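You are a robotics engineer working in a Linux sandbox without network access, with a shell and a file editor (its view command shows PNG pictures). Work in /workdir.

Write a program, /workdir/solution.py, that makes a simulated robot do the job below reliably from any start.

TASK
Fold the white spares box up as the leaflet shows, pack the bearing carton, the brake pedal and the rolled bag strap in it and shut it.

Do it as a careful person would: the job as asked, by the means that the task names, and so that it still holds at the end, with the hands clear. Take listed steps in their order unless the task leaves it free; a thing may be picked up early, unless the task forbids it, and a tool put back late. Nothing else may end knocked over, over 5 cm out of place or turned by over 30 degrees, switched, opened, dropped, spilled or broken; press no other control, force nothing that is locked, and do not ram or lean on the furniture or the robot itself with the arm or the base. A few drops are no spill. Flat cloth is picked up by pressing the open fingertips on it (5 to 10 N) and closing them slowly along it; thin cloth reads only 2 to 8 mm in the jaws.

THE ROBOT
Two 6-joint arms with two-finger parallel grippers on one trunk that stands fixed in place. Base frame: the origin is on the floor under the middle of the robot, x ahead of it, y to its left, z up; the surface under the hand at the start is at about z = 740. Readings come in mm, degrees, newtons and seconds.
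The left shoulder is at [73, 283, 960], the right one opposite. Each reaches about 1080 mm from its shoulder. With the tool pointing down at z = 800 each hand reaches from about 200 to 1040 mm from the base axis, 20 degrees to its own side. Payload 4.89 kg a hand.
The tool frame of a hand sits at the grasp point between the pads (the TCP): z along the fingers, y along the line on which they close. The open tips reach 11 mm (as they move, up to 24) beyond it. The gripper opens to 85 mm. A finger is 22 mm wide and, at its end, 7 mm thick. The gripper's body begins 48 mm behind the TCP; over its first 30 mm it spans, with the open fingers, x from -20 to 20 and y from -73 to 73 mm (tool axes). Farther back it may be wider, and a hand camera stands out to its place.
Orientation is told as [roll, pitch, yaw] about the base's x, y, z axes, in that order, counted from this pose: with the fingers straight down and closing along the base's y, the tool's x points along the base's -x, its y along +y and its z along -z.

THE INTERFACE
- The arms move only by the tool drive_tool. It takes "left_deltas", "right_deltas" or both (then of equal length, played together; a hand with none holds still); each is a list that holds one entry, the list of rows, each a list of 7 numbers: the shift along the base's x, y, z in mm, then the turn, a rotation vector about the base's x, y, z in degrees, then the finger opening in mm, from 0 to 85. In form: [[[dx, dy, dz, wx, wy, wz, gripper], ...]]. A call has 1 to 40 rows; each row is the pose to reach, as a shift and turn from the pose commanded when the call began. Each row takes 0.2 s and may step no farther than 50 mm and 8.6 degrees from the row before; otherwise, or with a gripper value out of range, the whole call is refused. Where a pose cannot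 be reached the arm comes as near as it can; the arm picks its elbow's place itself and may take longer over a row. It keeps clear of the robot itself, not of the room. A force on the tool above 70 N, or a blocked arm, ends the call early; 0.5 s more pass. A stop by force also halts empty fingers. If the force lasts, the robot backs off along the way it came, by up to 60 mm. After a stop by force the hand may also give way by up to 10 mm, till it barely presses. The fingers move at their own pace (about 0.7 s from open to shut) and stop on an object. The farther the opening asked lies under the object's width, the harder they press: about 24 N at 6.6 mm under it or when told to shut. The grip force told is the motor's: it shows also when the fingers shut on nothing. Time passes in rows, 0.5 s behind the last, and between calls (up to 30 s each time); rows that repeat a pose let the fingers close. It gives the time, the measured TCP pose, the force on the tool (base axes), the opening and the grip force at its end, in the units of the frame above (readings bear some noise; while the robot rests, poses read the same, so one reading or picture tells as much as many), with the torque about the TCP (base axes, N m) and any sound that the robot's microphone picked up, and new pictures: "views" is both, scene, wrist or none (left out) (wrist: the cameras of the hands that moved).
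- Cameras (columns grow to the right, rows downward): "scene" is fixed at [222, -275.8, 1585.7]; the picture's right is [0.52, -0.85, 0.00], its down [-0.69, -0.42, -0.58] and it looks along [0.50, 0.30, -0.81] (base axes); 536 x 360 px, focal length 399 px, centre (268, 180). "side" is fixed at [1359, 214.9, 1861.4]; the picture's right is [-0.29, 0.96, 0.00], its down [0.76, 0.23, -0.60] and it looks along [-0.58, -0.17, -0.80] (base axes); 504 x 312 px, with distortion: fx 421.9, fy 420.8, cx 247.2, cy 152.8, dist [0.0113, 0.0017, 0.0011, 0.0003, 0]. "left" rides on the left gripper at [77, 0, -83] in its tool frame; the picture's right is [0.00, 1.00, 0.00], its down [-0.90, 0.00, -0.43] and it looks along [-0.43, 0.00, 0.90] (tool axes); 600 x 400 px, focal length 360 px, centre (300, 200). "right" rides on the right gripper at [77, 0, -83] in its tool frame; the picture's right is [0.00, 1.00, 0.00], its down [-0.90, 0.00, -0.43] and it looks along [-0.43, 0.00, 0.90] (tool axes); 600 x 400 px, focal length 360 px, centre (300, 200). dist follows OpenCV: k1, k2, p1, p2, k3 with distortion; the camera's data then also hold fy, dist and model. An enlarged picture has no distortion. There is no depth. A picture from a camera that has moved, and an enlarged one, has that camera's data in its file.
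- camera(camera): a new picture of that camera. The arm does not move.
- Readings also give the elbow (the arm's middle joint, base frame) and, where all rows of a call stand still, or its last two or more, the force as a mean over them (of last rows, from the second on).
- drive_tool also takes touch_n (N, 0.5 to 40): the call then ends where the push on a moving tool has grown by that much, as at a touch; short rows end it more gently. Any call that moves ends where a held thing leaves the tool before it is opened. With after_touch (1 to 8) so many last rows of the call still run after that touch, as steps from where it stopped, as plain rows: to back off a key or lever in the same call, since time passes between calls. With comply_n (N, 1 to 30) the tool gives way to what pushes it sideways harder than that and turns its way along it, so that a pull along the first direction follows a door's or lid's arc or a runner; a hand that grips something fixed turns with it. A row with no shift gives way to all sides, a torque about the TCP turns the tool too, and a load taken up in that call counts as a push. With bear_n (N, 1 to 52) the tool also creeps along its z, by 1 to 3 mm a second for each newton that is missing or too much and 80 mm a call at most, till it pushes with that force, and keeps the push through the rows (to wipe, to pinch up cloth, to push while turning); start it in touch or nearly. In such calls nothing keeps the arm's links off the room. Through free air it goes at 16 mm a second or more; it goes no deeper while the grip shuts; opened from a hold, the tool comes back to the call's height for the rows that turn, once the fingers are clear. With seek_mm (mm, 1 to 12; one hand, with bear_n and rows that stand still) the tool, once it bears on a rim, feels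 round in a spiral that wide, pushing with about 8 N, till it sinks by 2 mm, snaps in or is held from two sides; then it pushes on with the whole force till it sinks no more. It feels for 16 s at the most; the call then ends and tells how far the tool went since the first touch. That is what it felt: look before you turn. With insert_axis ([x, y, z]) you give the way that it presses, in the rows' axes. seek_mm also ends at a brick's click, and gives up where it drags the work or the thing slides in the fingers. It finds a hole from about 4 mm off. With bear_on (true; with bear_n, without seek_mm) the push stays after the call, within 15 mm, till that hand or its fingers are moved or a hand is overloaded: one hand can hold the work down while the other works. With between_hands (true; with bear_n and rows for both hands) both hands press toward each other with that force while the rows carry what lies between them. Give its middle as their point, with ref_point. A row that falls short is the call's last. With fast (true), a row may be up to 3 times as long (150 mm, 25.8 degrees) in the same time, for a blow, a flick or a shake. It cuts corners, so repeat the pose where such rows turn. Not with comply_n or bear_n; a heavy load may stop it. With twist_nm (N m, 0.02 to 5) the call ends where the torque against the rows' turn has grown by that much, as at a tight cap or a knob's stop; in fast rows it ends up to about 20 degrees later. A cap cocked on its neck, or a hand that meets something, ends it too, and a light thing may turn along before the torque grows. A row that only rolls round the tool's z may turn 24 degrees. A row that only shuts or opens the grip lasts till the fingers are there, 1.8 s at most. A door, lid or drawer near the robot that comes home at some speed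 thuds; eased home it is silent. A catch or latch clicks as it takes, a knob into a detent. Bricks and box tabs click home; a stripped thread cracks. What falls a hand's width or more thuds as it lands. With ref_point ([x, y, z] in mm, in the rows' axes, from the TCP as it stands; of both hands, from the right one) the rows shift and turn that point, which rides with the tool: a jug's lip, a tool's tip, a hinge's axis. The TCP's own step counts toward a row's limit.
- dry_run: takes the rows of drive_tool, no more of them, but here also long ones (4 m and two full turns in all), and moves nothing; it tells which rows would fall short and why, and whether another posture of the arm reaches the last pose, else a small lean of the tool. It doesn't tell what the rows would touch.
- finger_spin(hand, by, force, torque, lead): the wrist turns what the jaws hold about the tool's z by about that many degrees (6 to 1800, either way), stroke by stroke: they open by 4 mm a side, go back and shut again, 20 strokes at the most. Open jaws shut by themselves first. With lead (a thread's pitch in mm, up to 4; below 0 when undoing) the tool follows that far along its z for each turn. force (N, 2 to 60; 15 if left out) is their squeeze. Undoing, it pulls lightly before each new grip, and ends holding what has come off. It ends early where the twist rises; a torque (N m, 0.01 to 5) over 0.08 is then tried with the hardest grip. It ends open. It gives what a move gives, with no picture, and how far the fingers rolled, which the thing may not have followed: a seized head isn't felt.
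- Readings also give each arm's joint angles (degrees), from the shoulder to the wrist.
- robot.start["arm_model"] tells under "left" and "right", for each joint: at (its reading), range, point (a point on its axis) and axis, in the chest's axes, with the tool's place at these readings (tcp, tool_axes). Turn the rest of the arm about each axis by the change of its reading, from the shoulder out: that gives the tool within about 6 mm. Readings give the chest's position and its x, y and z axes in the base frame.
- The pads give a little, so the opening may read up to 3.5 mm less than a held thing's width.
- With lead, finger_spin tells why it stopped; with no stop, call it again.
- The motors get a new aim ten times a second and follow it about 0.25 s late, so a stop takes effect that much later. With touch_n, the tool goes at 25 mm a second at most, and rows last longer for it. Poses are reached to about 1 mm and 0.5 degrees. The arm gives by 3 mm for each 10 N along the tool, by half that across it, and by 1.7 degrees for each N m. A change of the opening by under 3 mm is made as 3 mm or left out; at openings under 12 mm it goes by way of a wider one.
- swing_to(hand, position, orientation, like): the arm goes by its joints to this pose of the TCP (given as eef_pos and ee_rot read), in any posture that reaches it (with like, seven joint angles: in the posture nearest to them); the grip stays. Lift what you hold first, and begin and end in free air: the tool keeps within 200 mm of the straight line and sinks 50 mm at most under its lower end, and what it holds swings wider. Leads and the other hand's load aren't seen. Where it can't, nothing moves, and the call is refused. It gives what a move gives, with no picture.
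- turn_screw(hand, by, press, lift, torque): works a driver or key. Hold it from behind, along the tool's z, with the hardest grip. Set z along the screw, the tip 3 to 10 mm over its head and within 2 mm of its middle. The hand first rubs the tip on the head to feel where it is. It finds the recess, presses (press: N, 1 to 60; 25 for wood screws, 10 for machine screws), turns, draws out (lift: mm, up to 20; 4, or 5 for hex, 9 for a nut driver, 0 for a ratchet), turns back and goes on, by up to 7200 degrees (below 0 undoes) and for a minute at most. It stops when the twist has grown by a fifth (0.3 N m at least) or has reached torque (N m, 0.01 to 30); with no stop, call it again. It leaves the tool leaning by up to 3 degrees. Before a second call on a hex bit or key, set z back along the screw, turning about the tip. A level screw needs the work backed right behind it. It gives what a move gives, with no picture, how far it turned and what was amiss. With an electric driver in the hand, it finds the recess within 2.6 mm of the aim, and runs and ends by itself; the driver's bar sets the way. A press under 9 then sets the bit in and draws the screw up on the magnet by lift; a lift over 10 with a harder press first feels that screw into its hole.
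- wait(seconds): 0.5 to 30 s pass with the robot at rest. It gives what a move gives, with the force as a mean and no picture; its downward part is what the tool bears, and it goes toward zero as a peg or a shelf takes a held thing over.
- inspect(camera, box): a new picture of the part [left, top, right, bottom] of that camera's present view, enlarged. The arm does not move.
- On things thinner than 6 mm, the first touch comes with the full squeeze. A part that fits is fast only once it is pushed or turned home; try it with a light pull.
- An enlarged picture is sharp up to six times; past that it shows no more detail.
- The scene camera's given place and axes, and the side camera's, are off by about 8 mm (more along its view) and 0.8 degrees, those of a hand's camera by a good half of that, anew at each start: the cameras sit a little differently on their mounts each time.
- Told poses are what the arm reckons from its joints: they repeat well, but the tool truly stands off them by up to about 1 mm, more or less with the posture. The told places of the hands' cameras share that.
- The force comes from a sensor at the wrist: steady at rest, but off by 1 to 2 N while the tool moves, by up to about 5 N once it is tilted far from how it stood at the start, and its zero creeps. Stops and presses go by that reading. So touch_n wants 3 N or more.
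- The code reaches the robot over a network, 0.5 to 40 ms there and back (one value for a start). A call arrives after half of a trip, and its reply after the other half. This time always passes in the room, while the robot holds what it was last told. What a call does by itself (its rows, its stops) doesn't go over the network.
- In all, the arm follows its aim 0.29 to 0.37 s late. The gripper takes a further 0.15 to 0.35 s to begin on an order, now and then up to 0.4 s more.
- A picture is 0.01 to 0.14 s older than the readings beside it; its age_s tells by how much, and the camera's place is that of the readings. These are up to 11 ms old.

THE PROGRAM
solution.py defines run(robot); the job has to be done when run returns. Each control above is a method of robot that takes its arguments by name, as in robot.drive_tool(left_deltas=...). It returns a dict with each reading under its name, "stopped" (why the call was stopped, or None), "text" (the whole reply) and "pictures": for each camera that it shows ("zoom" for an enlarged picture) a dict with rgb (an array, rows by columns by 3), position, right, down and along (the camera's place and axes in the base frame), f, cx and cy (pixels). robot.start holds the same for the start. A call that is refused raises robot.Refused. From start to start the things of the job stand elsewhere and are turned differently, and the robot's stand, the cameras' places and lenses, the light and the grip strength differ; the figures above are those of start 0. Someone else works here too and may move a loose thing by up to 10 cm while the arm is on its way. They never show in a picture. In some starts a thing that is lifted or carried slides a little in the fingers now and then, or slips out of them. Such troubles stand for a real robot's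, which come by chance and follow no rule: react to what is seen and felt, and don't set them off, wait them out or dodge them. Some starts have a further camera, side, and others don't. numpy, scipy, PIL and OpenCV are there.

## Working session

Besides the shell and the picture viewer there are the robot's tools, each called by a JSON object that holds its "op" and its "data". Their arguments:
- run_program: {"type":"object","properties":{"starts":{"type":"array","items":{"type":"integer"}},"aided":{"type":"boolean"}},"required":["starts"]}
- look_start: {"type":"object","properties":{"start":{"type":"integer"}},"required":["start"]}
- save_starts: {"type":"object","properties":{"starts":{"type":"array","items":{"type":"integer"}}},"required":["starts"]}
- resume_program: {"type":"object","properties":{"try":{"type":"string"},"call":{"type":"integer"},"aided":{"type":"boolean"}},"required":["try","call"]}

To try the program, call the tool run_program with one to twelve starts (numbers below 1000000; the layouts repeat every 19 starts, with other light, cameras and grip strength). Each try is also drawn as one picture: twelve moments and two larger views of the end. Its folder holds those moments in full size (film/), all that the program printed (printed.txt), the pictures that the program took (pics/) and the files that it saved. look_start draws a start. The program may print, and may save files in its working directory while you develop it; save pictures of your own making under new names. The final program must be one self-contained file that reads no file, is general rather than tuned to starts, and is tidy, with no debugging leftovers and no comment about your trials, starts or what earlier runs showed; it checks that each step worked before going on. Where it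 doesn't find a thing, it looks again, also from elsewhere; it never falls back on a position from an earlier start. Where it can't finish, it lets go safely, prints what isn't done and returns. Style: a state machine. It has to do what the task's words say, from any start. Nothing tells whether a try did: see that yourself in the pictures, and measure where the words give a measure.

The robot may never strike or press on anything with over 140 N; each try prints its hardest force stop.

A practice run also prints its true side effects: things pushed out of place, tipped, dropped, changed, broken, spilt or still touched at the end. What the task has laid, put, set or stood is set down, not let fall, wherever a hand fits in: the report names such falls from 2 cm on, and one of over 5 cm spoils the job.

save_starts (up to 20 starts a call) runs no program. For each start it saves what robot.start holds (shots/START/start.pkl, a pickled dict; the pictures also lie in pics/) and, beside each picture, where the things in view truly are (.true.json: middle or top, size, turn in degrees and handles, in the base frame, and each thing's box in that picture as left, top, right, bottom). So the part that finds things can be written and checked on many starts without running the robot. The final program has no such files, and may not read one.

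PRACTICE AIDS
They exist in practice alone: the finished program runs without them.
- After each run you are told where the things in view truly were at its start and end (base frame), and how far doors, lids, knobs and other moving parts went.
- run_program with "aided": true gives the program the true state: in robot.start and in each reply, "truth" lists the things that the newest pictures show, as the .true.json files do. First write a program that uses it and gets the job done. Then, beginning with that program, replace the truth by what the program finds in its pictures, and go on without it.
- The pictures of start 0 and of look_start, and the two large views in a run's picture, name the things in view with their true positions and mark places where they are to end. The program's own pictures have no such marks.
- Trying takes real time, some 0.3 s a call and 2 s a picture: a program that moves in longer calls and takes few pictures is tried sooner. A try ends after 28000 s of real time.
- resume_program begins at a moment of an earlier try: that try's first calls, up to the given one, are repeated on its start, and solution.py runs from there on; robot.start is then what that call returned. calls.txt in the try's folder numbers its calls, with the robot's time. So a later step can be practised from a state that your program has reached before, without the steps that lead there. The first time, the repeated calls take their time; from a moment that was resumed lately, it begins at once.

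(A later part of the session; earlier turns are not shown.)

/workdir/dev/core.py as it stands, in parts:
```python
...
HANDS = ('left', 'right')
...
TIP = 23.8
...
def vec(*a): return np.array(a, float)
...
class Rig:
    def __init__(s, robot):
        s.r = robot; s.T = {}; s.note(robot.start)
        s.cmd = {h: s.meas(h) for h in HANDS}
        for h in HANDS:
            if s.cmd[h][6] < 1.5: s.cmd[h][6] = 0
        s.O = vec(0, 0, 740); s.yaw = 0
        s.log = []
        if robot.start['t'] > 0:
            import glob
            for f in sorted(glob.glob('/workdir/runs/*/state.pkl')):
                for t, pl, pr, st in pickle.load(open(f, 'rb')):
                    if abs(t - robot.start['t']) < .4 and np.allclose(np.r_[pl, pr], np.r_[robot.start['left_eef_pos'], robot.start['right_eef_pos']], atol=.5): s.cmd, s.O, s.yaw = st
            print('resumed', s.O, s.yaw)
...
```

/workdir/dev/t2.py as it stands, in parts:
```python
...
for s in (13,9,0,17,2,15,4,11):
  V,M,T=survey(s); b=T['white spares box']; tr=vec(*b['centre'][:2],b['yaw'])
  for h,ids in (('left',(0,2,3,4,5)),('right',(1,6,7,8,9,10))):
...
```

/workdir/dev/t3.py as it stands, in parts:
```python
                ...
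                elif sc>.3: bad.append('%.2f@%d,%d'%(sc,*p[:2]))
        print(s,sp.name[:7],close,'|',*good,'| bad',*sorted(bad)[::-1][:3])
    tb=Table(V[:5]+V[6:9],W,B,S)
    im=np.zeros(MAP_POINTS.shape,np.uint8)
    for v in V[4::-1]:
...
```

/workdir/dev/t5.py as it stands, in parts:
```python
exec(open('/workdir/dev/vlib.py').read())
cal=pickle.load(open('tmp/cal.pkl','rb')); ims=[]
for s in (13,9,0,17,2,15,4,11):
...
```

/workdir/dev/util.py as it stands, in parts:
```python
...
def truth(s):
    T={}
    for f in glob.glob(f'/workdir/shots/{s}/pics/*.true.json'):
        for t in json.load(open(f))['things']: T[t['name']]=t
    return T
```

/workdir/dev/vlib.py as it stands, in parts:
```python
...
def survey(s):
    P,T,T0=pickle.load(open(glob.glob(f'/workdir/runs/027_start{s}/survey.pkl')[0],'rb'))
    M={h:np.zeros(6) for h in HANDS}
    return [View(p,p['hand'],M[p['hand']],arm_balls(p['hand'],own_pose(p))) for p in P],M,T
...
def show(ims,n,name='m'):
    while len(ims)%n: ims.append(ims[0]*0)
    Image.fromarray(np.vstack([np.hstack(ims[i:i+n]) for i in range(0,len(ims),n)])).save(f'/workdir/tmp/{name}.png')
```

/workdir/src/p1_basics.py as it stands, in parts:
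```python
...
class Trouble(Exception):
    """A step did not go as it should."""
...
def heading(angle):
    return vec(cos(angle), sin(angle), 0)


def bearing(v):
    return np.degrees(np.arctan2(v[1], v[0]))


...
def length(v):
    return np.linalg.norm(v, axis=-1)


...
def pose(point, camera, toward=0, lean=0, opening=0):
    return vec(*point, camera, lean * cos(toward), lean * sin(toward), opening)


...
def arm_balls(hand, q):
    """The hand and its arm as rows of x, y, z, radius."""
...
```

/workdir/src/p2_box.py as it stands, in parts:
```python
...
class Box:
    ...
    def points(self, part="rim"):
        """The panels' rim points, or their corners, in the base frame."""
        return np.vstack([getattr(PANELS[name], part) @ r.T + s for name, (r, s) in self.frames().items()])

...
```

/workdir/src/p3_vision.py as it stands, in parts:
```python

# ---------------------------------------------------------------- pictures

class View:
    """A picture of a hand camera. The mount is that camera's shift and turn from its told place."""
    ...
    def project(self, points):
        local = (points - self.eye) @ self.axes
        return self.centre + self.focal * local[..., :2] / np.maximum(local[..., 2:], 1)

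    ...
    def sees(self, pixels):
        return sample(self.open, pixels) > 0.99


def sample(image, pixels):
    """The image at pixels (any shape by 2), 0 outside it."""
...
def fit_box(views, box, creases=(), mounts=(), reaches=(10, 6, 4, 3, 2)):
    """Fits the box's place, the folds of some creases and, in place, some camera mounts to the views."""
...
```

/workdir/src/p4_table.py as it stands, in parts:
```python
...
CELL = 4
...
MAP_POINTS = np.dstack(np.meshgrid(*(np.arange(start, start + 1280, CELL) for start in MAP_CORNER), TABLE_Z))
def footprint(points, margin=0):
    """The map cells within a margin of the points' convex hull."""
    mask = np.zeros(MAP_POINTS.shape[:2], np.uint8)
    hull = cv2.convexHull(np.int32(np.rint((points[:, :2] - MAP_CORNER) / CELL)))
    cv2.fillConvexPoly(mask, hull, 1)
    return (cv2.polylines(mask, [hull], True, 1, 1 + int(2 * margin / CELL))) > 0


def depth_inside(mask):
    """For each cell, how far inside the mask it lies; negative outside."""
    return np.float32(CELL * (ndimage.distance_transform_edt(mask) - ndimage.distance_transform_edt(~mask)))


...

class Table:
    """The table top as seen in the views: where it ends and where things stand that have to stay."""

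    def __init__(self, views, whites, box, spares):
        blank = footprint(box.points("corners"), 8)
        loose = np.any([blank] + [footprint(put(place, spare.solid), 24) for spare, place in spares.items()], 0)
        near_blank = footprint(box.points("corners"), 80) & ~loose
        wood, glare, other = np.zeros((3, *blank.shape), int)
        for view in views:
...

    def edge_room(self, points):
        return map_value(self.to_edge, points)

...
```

View /workdir/tmp/m.png

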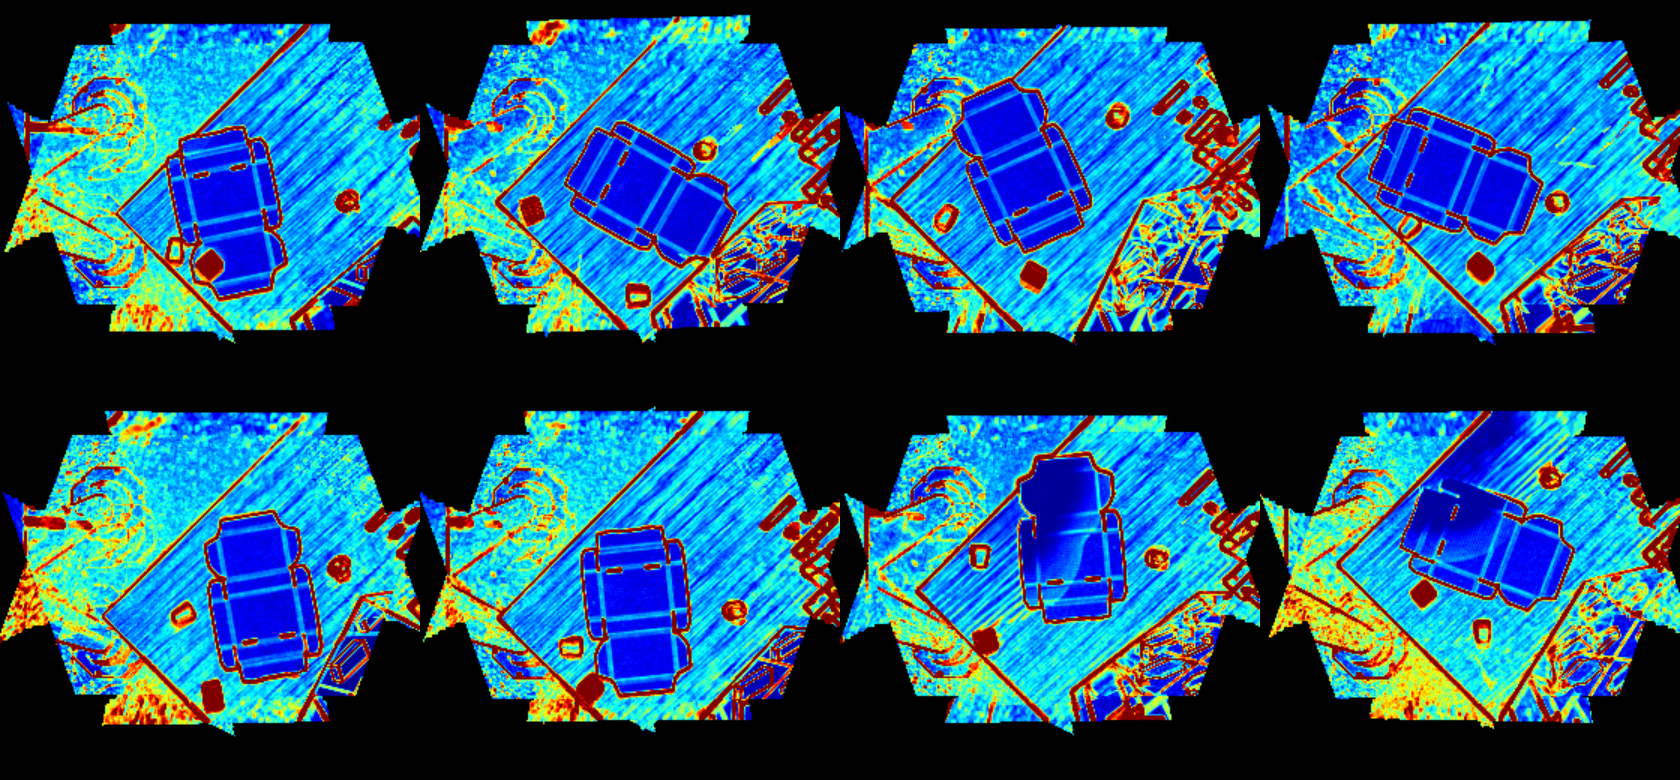

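```bash
cd /workdir; python3 - <<'E'
s=open('src/p4_table.py').read()
a=s.index('class Table:'); b=s.index('    def edge_room')
s=s[:a]+'''def border_map(views):
    """For each cell, how sharply the views change there, and whether any of them shows it."""
    total, count = np.zeros((2, *MAP_POINTS.shape[:2]))
    for view in views:
        logs = cv2.GaussianBlur(np.log(view.rgb + 12), (0, 0), 0.8)
        slope = np.hypot(cv2.Sobel(logs, -1, 1, 0), cv2.Sobel(logs, -1, 0, 1)).max(-1) / 8
        pixels = view.project(MAP_POINTS)
        total += view.sees(pixels) * np.minimum(sample(cv2.dilate(slope, np.ones((3, 3))), pixels), 0.15)
        count += view.sees(pixels)
    return total / np.maximum(count, 1), count > 0


def straight_border(points, sharpness, inside, bearings):
    """The clearest straight border between the robot and a point inside: score, inward bearing, distance."""
    results = [(0, 0, 0)]
    for angle in bearings:
        strip = np.int32(np.clip(np.rint(points @ heading(angle) / CELL), 0, 400))
        mean = np.bincount(strip, sharpness, 401) / np.maximum(np.bincount(strip, minlength=401), 60)
        ridge = (mean - np.maximum(np.roll(mean, 4), np.roll(mean, -4)))[:max(6, int(inside @ heading(angle) / CELL))]
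        results.append((ridge[5:].max(), angle, CELL * (5 + ridge[5:].argmax())))
    return max(results)


class Table:
    """The table top as seen in the views: where it ends and where things stand that have to stay."""

    def __init__(self, views, box, spares):
        loose = np.any([footprint(box.points("corners"), 12)]
                       + [footprint(put(place, spare.solid), 28) for spare, place in spares.items()], 0)
        sharpness, seen = border_map(views)
        cells = MAP_POINTS[seen & ~loose], sharpness[seen & ~loose], put(box.place, 50 * Y)
        first = straight_border(*cells, np.arange(-90, 90, 0.5))
        second = straight_border(*cells, first[1] - 90 * np.sign(first[1]) + np.arange(-2, 2.1, 0.5))
        if first[0] < 0.012:
            raise Trouble("the table's edge was not found")
        self.to_edge = np.float32(np.min([MAP_POINTS @ heading(angle) - distance
                                          for score, angle, distance in (first, second) if score > 0.012], 0))
        labels, _ = ndimage.label((sharpness > 0.085) & ~loose & (self.to_edge > 20), np.ones((3, 3)))
        things = (labels > 0) & (np.bincount(labels.ravel())[labels] > 40) | ~seen & ~loose & (self.to_edge > 20)
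        sector, distance = np.int32(2 * bearing(MAP_POINTS.T).T + 360), length(MAP_POINTS[..., :2])
        nearest = np.full(720, np.inf)
        np.minimum.at(nearest, sector[things], distance[things])
        self.to_things = depth_inside(distance < nearest[sector])

'''+s[b:]
open('src/p4_table.py','w').write(s)
s=open('dev/t3.py').read().replace('Table(V[:5]+V[6:9],W,B,S)','Table(V[:5]+V[6:9],B,S); TB[s]=tb').replace("ims=[]","ims=[]; TB={}").replace("        print(s,sp.name","        0 and print(s,sp.name")
s+="pickle.dump({s:t.__dict__ for s,t in TB.items()},open('tmp/tables.pkl','wb'))\n"
s=s.replace("    tb=Table","    sb=straight_border\n    def straight_border(*a):\n        r=sb(*a); print(s,r); return r\n    tb=Table").replace("    im=np.zeros(MAP","    straight_border=sb\n    im=np.zeros(MAP")
open('dev/t3.py','w').write(s)
E
python3 dev/t3.py 2>&1 | tail -30
```

```text
13 (np.float64(0.07786176360593808), np.float64(-45.5), np.int64(320))
13 (np.float64(0.04716126422576098), np.float64(44.5), np.int64(256))
9 (np.float64(0.07538696673140549), np.float64(45.0), np.int64(200))
9 (np.float64(0.059356788482978796), np.float64(-44.5), np.int64(232))
0 (np.float64(0.08648789934113735), np.float64(0.5), np.int64(168))
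0 (np.float64(0.003092631211884578), np.float64(-88.0), np.int64(20))
17 (np.float64(0.07477011759585026), np.float64(45.5), np.int64(248))
17 (np.float64(0.05307827222447917), np.float64(-44.5), np.int64(184))
2 (np.float64(0.059226704469083825), np.float64(-45.0), np.int64(324))
2 (np.float64(0.04675460894855922), np.float64(44.0), np.int64(208))
15 (np.float64(0.08796739491816283), np.float64(-44.5), np.int64(280))
15 (np.float64(0.0631094677990354), np.float64(45.5), np.int64(148))
4 (np.float64(0.08849518632068362), np.float64(-45.0), np.int64(228))
4 (np.float64(0.06775278442043053), np.float64(45.0), np.int64(204))
11 (np.float64(0.07518062402629533), np.float64(-45.0), np.int64(176))
11 (np.float64(0.061769550210781995), np.float64(45.0), np.int64(252))
0.9461033344268799
```

View /workdir/tmp/m.png

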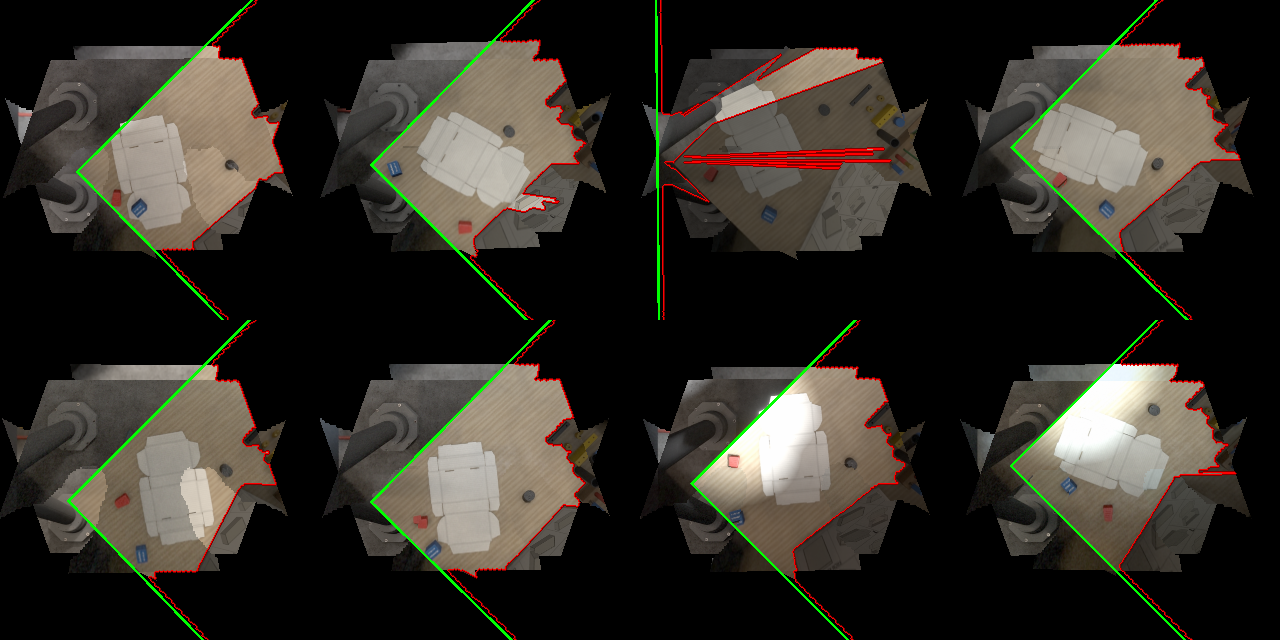

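```bash
cd /workdir; python3 - <<'E'
s=open('src/p4_table.py').read()
a=s.index('def straight_border'); b=s.index('    def edge_room')
s=s[:a]+'''def straight_border(points, sharpness, inside, angle):
    """The clearest border across a bearing, between the robot and a point inside: score, bearing, distance."""
    strip = np.int32(np.clip(np.rint(points @ heading(angle) / CELL), 0, 400))
    mean = np.bincount(strip, sharpness, 401) / np.maximum(np.bincount(strip, minlength=401), 60)
    ridge = (mean - np.maximum(np.roll(mean, 4), np.roll(mean, -4)))[5:max(6, int(inside @ heading(angle) / CELL))]
    return ridge.max(), angle, CELL * (5 + ridge.argmax())


class Table:
    """The table top as seen in the views: where it ends and where things stand that have to stay."""

    def __init__(self, views, box, spares):
        loose = np.any([footprint(box.points("corners"), 12)]
                       + [footprint(put(place, spare.solid), 28) for spare, place in spares.items()], 0)
        sharpness, seen = border_map(views)
        plain = seen & ~loose & (MAP_POINTS[..., 0] > 200)
        corners = [[straight_border(MAP_POINTS[plain], sharpness[plain], put(box.place, 50 * Y), angle + square)
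                    for square in (0, -90)] for angle in np.arange(0, 90, 0.5)]
        edges = [edge for edge in max(corners, key=lambda pair: pair[0][0] + pair[1][0]) if edge[0] > 0.012]
        if not edges:
            raise Trouble("the table's edge was not found")
        self.to_edge = np.float32(np.min([MAP_POINTS @ heading(angle) - distance for _, angle, distance in edges], 0))
        rest = ~loose & (self.to_edge > 20)
        labels, _ = ndimage.label(rest & (sharpness > 0.085), np.ones((3, 3)))
        things = rest & (~seen | (labels > 0) & (np.bincount(labels.ravel())[labels] > 40))
        sector, distance = np.int32(2 * bearing(MAP_POINTS.T).T + 360), length(MAP_POINTS[..., :2])
        nearest = np.full(720, np.inf)
        np.minimum.at(nearest, sector[things], distance[things])
        self.to_things = depth_inside(distance < ndimage.grey_opening(nearest, 13)[sector])

'''+s[b:]
open('src/p4_table.py','w').write(s)
E
cat > dev/t6.py <<'E'
# approximate table maps for all 19 layouts from the saved start pictures (for offline planning tests)
exec(open('/workdir/dev/vlib.py').read())
from util import truth
cal=pickle.load(open('tmp/cal.pkl','rb')); ims=[]; OUT={}
for s in range(19):
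    T=truth(s); b=T['white spares box']; B=Box((*b['centre'][:2],b['yaw'])); S={sp:vec(*T[sp.name]['centre'][:2],T[sp.name]['yaw']+180) for sp in SPARES}
    St=pickle.load(open(f'shots/{s}/start.pkl','rb'))
    if s in cal:
        V,M,_=survey(s); V=V[:5]+V[6:9]
        for h in HANDS: M[h][:]=cal[s][0][h]
        tb=Table(V,B,S)
    else:
        balls=np.vstack([arm_balls(h,pose(vec(*St[h+'_eef_pos'])-Z*TIP,180,opening=85)) for h in HANDS])
        V=[View(St['pictures'][c],c,np.zeros(6),balls) for c in ('left','right','scene','side')]
        for v in V: fit_box([v],B,mounts=[],reaches=(4,))
        try: tb=Table(V[:3],B,S)
        except Trouble: print(s,'no edge'); continue
        L=T['box leaflet']; foot=put((*L['centre'][:2],L['yaw']),np.array([(x,y,0) for x in(-210,210) for y in(-96,96)],float))
        k=np.unravel_index(np.argmin(np.where(tb.to_edge>0,MAP_POINTS[...,0],1e9)),tb.to_edge.shape); corner=MAP_POINTS[k]
        things=footprint(foot)|((MAP_POINTS-corner)@heading(45)>720)&(tb.to_edge>100)
        sector, distance = np.int32(2 * bearing(MAP_POINTS.T).T + 360), length(MAP_POINTS[..., :2]); nearest = np.full(720, np.inf); np.minimum.at(nearest, sector[things], distance[things])
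        tb.to_things = depth_inside(distance < nearest[sector])
    OUT[s]=(tb.__dict__,B.place,{sp.name:p for sp,p in S.items()})
    im=np.zeros(MAP_POINTS.shape,np.uint8)
    for v in V[::-1]:
        px=v.project(MAP_POINTS); k=v.sees(px); im[k]=(np.clip(sample(v.rgb,px)[k]/255,0,1)**.6*255)
    im[abs(tb.to_edge)<5]=(0,255,0); im[abs(tb.to_things)<5]=(255,0,0); im[tb.to_things<0]//=2
    im=im[::-1][30:290,:270].copy(); cv2.putText(im,str(s),(5,15),0,.5,(255,255,0)); ims.append(im)
pickle.dump(OUT,open('tmp/layouts.pkl','wb')); show(ims,5)
E
python3 dev/t6.py 2>&1 | tail; cut -c1-170 runs/023_start1/printed.txt | head -70; grep -h -i "stop\|>>" runs/02[3-6]*/printed.txt | cut -c1-250
```

```text
Traceback (most recent call last):
  File "/workdir/dev/t6.py", line 18, in <module>
    L=T['box leaflet']; foot=put((*L['centre'][:2],L['yaw']),np.array([(x,y,0) for x in(-210,210) for y in(-96,96)],float))
      ~^^^^^^^^^^^^^^^
KeyError: 'box leaflet'
grip t=4 r:[278.8 58.7 3.2]F[0.2 0. 0. ]o36.5
set t=7 r:[293.4 242.9 3.2]F[0. 0. 0.9]o36.5
grip t=15 r:[ 231.2 -108.4 2.8]F[ 0.1 0.4 -0.2]o40.0
set t=18 r:[292.5 163.5 3.2]F[ 0.5 0.1 -0.3]o40.0
hold [  1.5 -10.1  33.8] [ 0.2  0.  31.7] [ 0.3  0.9 -0.2]
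r=38.4 t=35 l:[-39.7 0.9 6. ]F[-0.4 0.9 31.7]o0.0 r:[140.2 -0.6 -0.1]F[15.1 -0.8 4. ]o0.0
lifted t=39 l:[-40. 0.8 5.9]F[ 0.3 0.7 32. ]o0.0 r:[103.8 -0.5 41.1]F[ 3.1 -0.5 1.4]o0.0
   GAP 5.0 row 15 of 17 9 4 [-40.   1.   6. 270.  -7. -20.   0.] [ 64.  -0.  12. 270.   2.  -0.   0.]
over t=46 l:[-40. 0.9 6. ]F[-1.3 1.7 31.5]o0.0 r:[66.3 -0.3 19.9]F[13.9 -1.3 15. ]o0.0
     box [-0.6  0.8  1. ] -124.0 0 rbe=-25 rfe=-25 rs=146
   GAP 6.0 row 0 of 8 9 4 [-40.   1.   6. 270.  -7. -20.   0.] [ 64.  -0.  12. 270.   2.  -0.   0.]
     box [-0.8 -0.6  2. ] -124.0 0 rbe=-32 rfe=-32 rs=92
handle t=89 r:[91.3 -0.4 14.4]F[ 0.5 -0. 0. ]o2.7
steered t=94 r:[91. -0. 14.7]F[ 0.6 -0.2 1. ]o2.7
     box [-0.5  2.8  2. ] -55.0 0 rbe=-32 rfe=-32 rs=90
hold [  1.9 -11.   44.2] [ 1.   0.4 42.2] [0.  0.4 0.6]
r=38.8 t=110 l:[-141.7 -0.5 -0.7]F[-13. 0.6 2. ]o0.0 r:[25.1 0.4 7.3]F[ 2.4 0.6 43.3]o0.0
lifted t=114 l:[-103.5 -0.6 41.6]F[-3.8 -1. 1.8]o0.0 r:[25.3 0.4 7.3]F[ 2. 1.3 43.3]o0.0
over t=121 l:[-67.2 -0.2 19.3]F[-13.8 -2.2 16.9]o0.0 r:[25.4 0.4 7.3]F[ 2.4 2. 42.5]o0.0
     box [ 0.8 -0.6  1. ] -55.0 0 lbe=-28 lfe=-29 ls=148 rbe=-32 rfe=-32 rs=90
     box [ 0.8 -0.6  1. ] -55.0 0 lbe=-37 lfe=-37 ls=94 rbe=-32 rfe=-32 rs=90
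     box [ 0.8 -0.6  1. ] -55.0 0 lbe=-37 lfe=-37 ls=94 rbe=-32 rfe=-32 rs=90
ear t=174 l:[-61.8 34.9 9.6]F[ 0.3 1.4 -0.8]o0.0 r:[25.5 0.3 7.3]F[ 2.1 0.5 43.5]o0.0
ear t=184 l:[-62.1 -34.8 10.1]F[ 0.7 -0.5 -0.2]o0.0 r:[25.4 0.4 7.3]F[ 1.8 0.5 43.5]o0.0
     box [-0.3 -2.2  2. ] -55.0 0 lbe=79 lfe=79 ls=87 rbe=-32 rfe=-32 rs=90
hold [-12.4  -4.3  41.4] [-0.3  0.6 38.8] [ 0.4 -0.1  0.6]
ear t=202 l:[-24.6 -0.1 7.3]F[ 1. 0.4 40.2]o0.0 r:[61.8 35.2 10.7]F[-0.8 -0.1 0.4]o0.0
ear t=212 l:[-24.6 -0.1 7.3]F[ 1.3 0.1 40.3]o0.0 r:[ 61.8 -35.1 9.6]F[-0.6 -0.9 0.1]o0.0
     box [ 0.8 -0.6  1. ] -55.0 0 lbe=79 lfe=79 ls=87 rbe=81 rfe=79 rs=86
hold [-9.8  0.3 46.7] [ 0.5  1.  44.2] [ 1.   0.  -0.1]
r=45.3 t=228 l:[ 1. -76.9 6.6]F[ 0.7 2.3 44.3]o0.0 r:[ -0.2 -167.1 -1.1]F[ -1.1 -12.4 3.3]o0.0
lifted t=231 l:[ 0.9 -76.6 6.7]F[ 0.6 2.5 44.2]o0.0 r:[ 0. -139.7 40.6]F[ 1.2 -6. 2.4]o0.0
     box [-2.5 -1.9  2. ] -56.0 0 fw=1 lbe=79 lfe=79 ls=87 rbe=81 rfe=79 rs=86 wt=20
hold [-7.9 -1.  32.7] [-0.8  0.6 31.6] [-0.  -0.2  0.5]
raised t=249 l:[-0. 34.9 7.2]F[-1.2 1.6 32.9]o0.0 r:[ 0.1 -25.2 73.3]F[ 0.4 -1.6 3. ]o35.9
     box [0.6 0.8 1. ] -56.0 0 fw=84 iw=10 lbe=79 lfe=89 ls=84 rbe=81 rfe=89 rs=84 wt=51
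100 t=263 l:[ 0.1 34.8 7.2]F[-1.5 1.3 32.9]o0.0 r:[ 0.1 -66.5 52. ]F[ 0.5 -2.4 -0.6]o38.9
     box [0.6 0.8 1. ] -56.0 0 fw=89 iw=2 lbe=79 lfe=91 ls=83 rbe=81 rfe=91 rs=83 wt=32
80 t=265 l:[ 0.1 34.8 7.1]F[-0.9 1.9 32.2]o0.0 r:[ -0.4 -53.9 37.9]F[-1.2 -6.4 8.5]o42.4
     box [0.6 0.8 1. ] -56.0 0 fw=92 iw=16 lbe=79 lfe=102 ls=84 rbe=81 rfe=100 rs=84 wt=61
90/20 t=266 l:[-0. 34.9 7.1]F[-0.6 1.6 32.1]o0.0 r:[ -0.4 -51.2 37.4]F[ 0.3 -5. 17.8]o38.3
     box [0.6 0.8 1. ] -56.0 0 fw=91 iw=39 lbe=79 lfe=101 ls=84 rbe=81 rfe=99 rs=84 wt=57
90/45 t=268 l:[ 0. 34.9 7.2]F[-1.1 1.2 32.5]o0.0 r:[ -0. -52.9 25.4]F[0.4 0.4 4. ]o29.7
     box [0.6 0.8 1. ] -56.0 0 fw=90 iw=47 lbe=79 lfe=93 ls=89 rbe=81 rfe=93 rs=89 wt=84
90/70 t=270 l:[ 0. 35. 7.1]F[-0.9 1.6 32.6]o0.0 r:[ -0. -58.2 20.1]F[-0.2 -2.6 9.1]o19.2
     box [0.6 0.8 1. ] -56.0 0 fw=89 iw=60 lbe=79 lfe=90 ls=90 rbe=81 rfe=90 rs=90 wt=98
shut t=272 l:[-0. 34.9 7.1]F[-0.9 1.8 32.5]o0.0 r:[ -0. -58.5 20.3]F[ 0.2 4.4 17.8]o19.2
     box [0.6 0.8 1. ] -56.0 0 fw=89 iw=61 lbe=79 lfe=90 ls=90 rbe=81 rfe=90 rs=90 wt=97
open t=273 l:[ 0.1 34.8 7.2]F[-1.2 1.4 33.1]o0.0 r:[ 0.1 -58. 12.3]F[-1.2 0.5 2.8]o36.5
     box [0.6 0.8 1. ] -56.0 0 fw=88 iw=54 lbe=79 lfe=90 ls=90 rbe=81 rfe=90 rs=90 wt=96
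     box [-1.4 -0.3  1. ] -56.0 0 fw=51 iw=32 lbe=79 lfe=87 ls=90 rbe=81 rfe=87 rs=90 wt=54
stop t=579 l:[ 0.2 77.7 29.1]F[-0.9 1.8 0.2]o0.0 r:[ -0.6 -42. 96.9]F[ 0.2 -1.8 1. ]o45.6
   STOP stopped in row 4 (right hand): the held thing left the tool; the commanded pose is now the measured one
```

View /workdir/tmp/m.png

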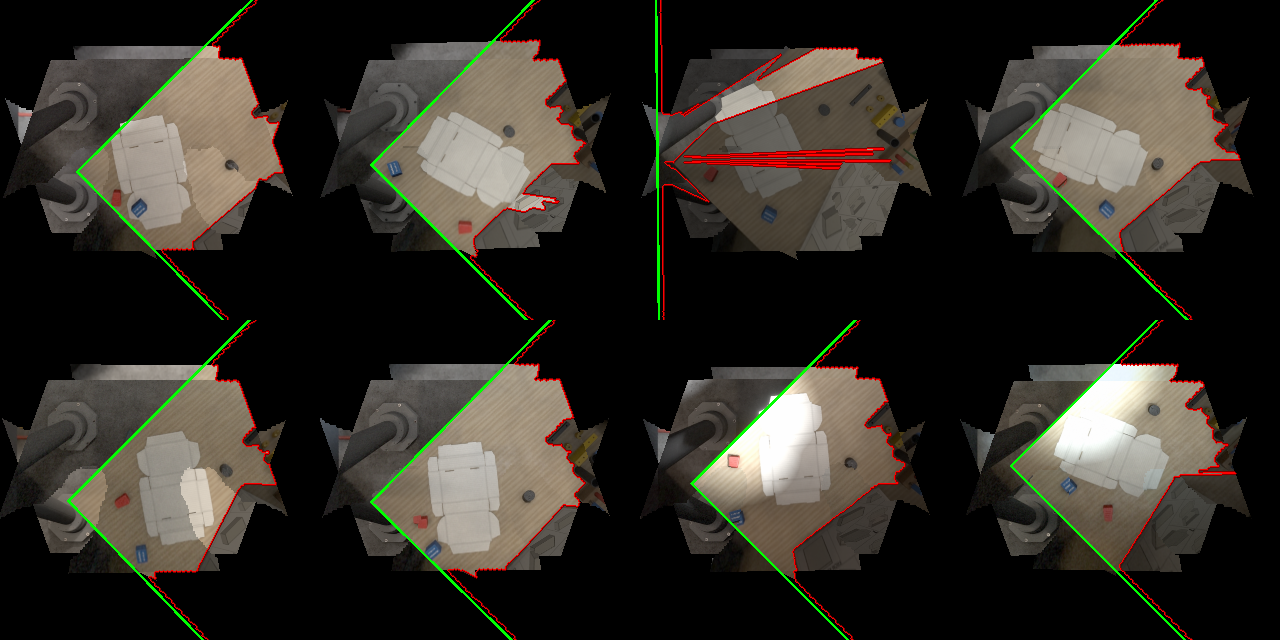

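```bash
cd /workdir; python3 - <<'E'
s=open('dev/t6.py').read()
s=s.replace("        L=T['box leaflet']; foot","    if s not in cal and 'box leaflet' in T:\n        L=T['box leaflet']; foot")
open('dev/t6.py','w').write(s)
E
python3 dev/t6.py 2>&1 | tail -3; cut -c1-150 runs/024_start1/printed.txt | sed -E 's/[lr][bf]e=[0-9]+ //g' | head -24; cut -c1-170 runs/026_start1/printed.txt | sed -E 's/[lr][bf]e=[0-9]+ //g; s/[lr]s=[0-9]+ //g; s/fw=.. iw=.. //; s/wt=..//' | tail -34
```

```text
resumed [  0.   0. 740.] 0
0 t=272 l:[ 0.2 34.6 7.2]F[-0.9 1.8 32.5]o0.0 r:[ 0. -58.5 20.3]F[ 0.2 4.4 17.8]o19.2
31.6
z18 t=274 l:[ 0.3 34.5 7.3]F[-0.9 0.6 33.3]o0.0 r:[ -0. -58.7 20.4]F[-0.4 9.7 3.7]o19.2
     box [ 0. -0.  1.] -56.0 0 fw=89 iw=62 ls=90 rs=90 wt=96
z22 t=275 l:[ 0.3 34. 7.3]F[-1.5 -1.2 34. ]o0.0 r:[ 0.1 -59.4 20.5]F[ 0.2 11.4 -5.8]o19.2
     box [ 0. -0.  1.] -55.0 0 fw=89 iw=64 ls=90 rs=90 wt=95
z26 t=276 l:[ 0.6 33.4 7.7]F[-1.7 -2.2 35.7]o0.0 r:[ 0.3 -60.5 23.8]F[ 0.9 9.7 -7.4]o17.3
     box [ 0.9 -0.6  3. ] -55.0 1 bw=2 fw=88 iw=76 ls=90 rs=90 wt=87
z30 t=279 l:[ 0.5 33.3 7.8]F[-1.4 -2.9 37.9]o0.0 r:[ 0.1 -63.8 26.2]F[ -1.5 0.6 -10.6]o9.7
     box [ 0.3 -1.4  3. ] -56.0 2 bw=2 fw=90 iw=110 ls=90 rs=90 wt=70
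z24 t=280 l:[ 0.5 33.4 7.2]F[-0.1 -2.2 34.2]o0.0 r:[ -0.2 -64.1 22.8]F[-2.1 -5. -1.8]o9.7
     box [ 0.3 -1.4  1. ] -56.0 0 bw=1 fw=90 iw=109 ls=90 rs=90 wt=71
z18 t=282 l:[ 0.5 33.5 7.2]F[ 0.3 -1.4 33. ]o0.0 r:[ -0.2 -63.9 22.8]F[-1.4 -7.1 9.5]o9.2
     box [-0.5 -0.9  1. ] -56.0 0 bw=1 fw=90 iw=109 ls=90 rs=90 wt=71
z12 t=284 l:[ 0.4 33.6 7.2]F[ 0.4 -1.2 33. ]o0.0 r:[ -0.2 -63.8 22.7]F[ -1.9 -10.8 23.5]o9.2
     box [ 0. -0.  1.] -56.0 0 bw=1 fw=90 iw=109 ls=90 rs=90 wt=71
z8 t=285 l:[ 0.4 33.7 7.2]F[ 0.3 -0.2 33.2]o0.0 r:[ -0.2 -63.6 22.6]F[ -1.1 -14. 32.8]o9.2
     box [ 0. -0.  1.] -56.0 0 bw=1 fw=90 iw=108 ls=90 rs=90 wt=72
open t=287 l:[ 0.5 33.8 7.2]F[-0.8 -1.3 34.8]o0.0 r:[ -0. -58.1 12. ]F[ 0.3 -0.6 -0.1]o35.9
     box [ 0. -0.  1.] -56.0 0 bw=1 fw=90 iw=103 ls=90 rs=90 wt=76
     box [-1.3 -0.3  1. ] -56.0 0 fw=90 iw=103 ls=90 rs=90 wt=76
grip t=525 r:[295.5 -36.8 4.3]F[ 0.2 -0.8 0.2]o40.0
set t=529 r:[48.1 1.4 7.2]F[-0.2 -0.6 1.3]o40.0
grip t=542 l:[-31.2 423.5 3. ]F[ 0. 0.4 -0.1]o41.6 r:[ -0.7 -131.3 90.7]F[-0.1 -0.4 0.3]o0.0
set t=547 l:[-45.9 2.6 5.8]F[-0.3 -0.1 0.2]o41.6 r:[ -0.7 -131.3 90.7]F[ 0.1 -0.4 0.4]o0.0
     box [0. 0. 1.] -56.0 0 bw=42 llw=100 lf=51 rlw=98 
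hold [ 1.  -3.4 13. ] [-1.3 -2.  12.5] [-0.3  0.8 -1.5]
bw t=564 l:[ -0.4 76.8 143.4]F[-0.6 1.8 0.4]o0.0 r:[ -0.2 -61.5 50.7]F[-0.9 -3.4 12. ]o0.0
     box [0.6 0.8 2. ] -56.0 0 bw=42 llw=100 l=5 lf=51 rlw=98 
140 t=567 l:[-0.1 18. 92.5]F[-1.3 1.3 1.9]o0.0 r:[ -0.2 -61.5 50.6]F[-0.7 -3.2 11.7]o0.0
     box [0.6 0.8 1. ] -56.0 0 bw=90 llw=100 l=50 lf=51 rlw=98 
150 t=572 l:[-0.1 14.4 79.7]F[-0.9 0.1 2.9]o0.0 r:[ 0. -131.5 130.6]F[-0.1 -1.5 0.3]o48.3
     box [0. 0. 1.] -56.0 0 bw=90 llw=100 l=59 lf=51 rlw=98 
vee t=575 l:[-0.2 14.3 78.8]F[-0.9 0.3 0.9]o0.0 r:[ -0.5 -41.8 97. ]F[ 0.5 -0.9 1.1]o45.1
     box [0. 0. 1.] -56.0 0 bw=90 llw=100 l=60 lf=57 rlw=98 
stop t=579 l:[ 0.2 77.7 29.1]F[-0.9 1.8 0.2]o0.0 r:[ -0.6 -42. 96.9]F[ 0.2 -1.8 1. ]o45.6
     box [ 0.8 -0.6  1. ] -56.0 0 bw=90 llw=100 l=60 lf=60 rlw=98 
(26, 70) t=580 l:[ 0.5 77.6 29.2]F[-0.3 1.7 0.2]o0.0 r:[ -0.2 -41.1 90.2]F[-0.9 -3. 1.5]o42.9
     box [ 0.8 -0.6  1. ] -56.0 0 bw=90 llw=100 l=61 lf=72 rlw=98 
(25, 90) t=582 l:[ 0.2 78.1 29.2]F[0.7 3.7 0.3]o0.0 r:[ -1. -38.9 84.6]F[-1. -4.2 3.1]o38.1
     box [ 0.3 -1.4  1. ] -56.0 0 bw=89 llw=100 l=65 lf=83 rlw=98 
   STOP stopped in row 4 (right hand): the held thing left the tool; the commanded pose is now the measured one
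(23, 108) t=583 l:[-0.3 79.1 29.3]F[0. 3.1 0.4]o0.0 r:[ -0.5 -38. 79.2]F[-1.3 -3.6 1.7]o31.3
     box [ 0.3 -1.4  1. ] -56.0 0 bw=86 llw=100 l=71 lf=94 rlw=98 
(16, 106) t=585 l:[-0.5 79.8 29.2]F[-0.6 3.8 -0.3]o0.0 r:[ -0.1 -38.9 65.7]F[ 0.7 -5.3 1.5]o31.6
     box [ 0.3 -1.4  1. ] -56.0 0 bw=86 llw=100 l=79 lf=98 rlw=98 
(11.5, 103) t=587 l:[-0.4 79.4 29.3]F[-0.5 3.5 -0.3]o0.0 r:[ -0.1 -40.3 58.8]F[-1.2 -4.1 4.8]o34.3
     box [ 0.3 -1.4  1. ] -56.0 0 bw=86 llw=100 l=82 lf=94 rlw=98 
open t=589 l:[-0.4 78.6 29.3]F[-1.3 0.5 -0.2]o0.0 r:[ 0. -48.9 52.8]F[-0.9 -0.4 2.2]o55.1
     box [-0.  -7.2  1. ] -56.0 0 bw=86 llw=100 l=82 lf=92 rlw=98 
down t=592 l:[-0.4 78.6 29.4]F[-0.8 0.9 0.5]o0.0 r:[ 0.1 -51. 31. ]F[-0.2 -1.2 0.1]o54.8
     box [0. 0. 1.] -56.0 0 bw=90 llw=99 l=92 lf=88 rlw=98 
     box [ 0.3 -1.4  1. ] -56.0 0 bw=88 llw=99 l=94 lf=86 rlw=98 
     box [ 0.3 -1.4  1. ] -56.0 0 bw=88 llw=99 l=94 lf=86 rlw=98 
     box [ 0.3 -1.4  1. ] -56.0 0 bw=88 llw=99 l=94 lf=86 rlw=98 
```

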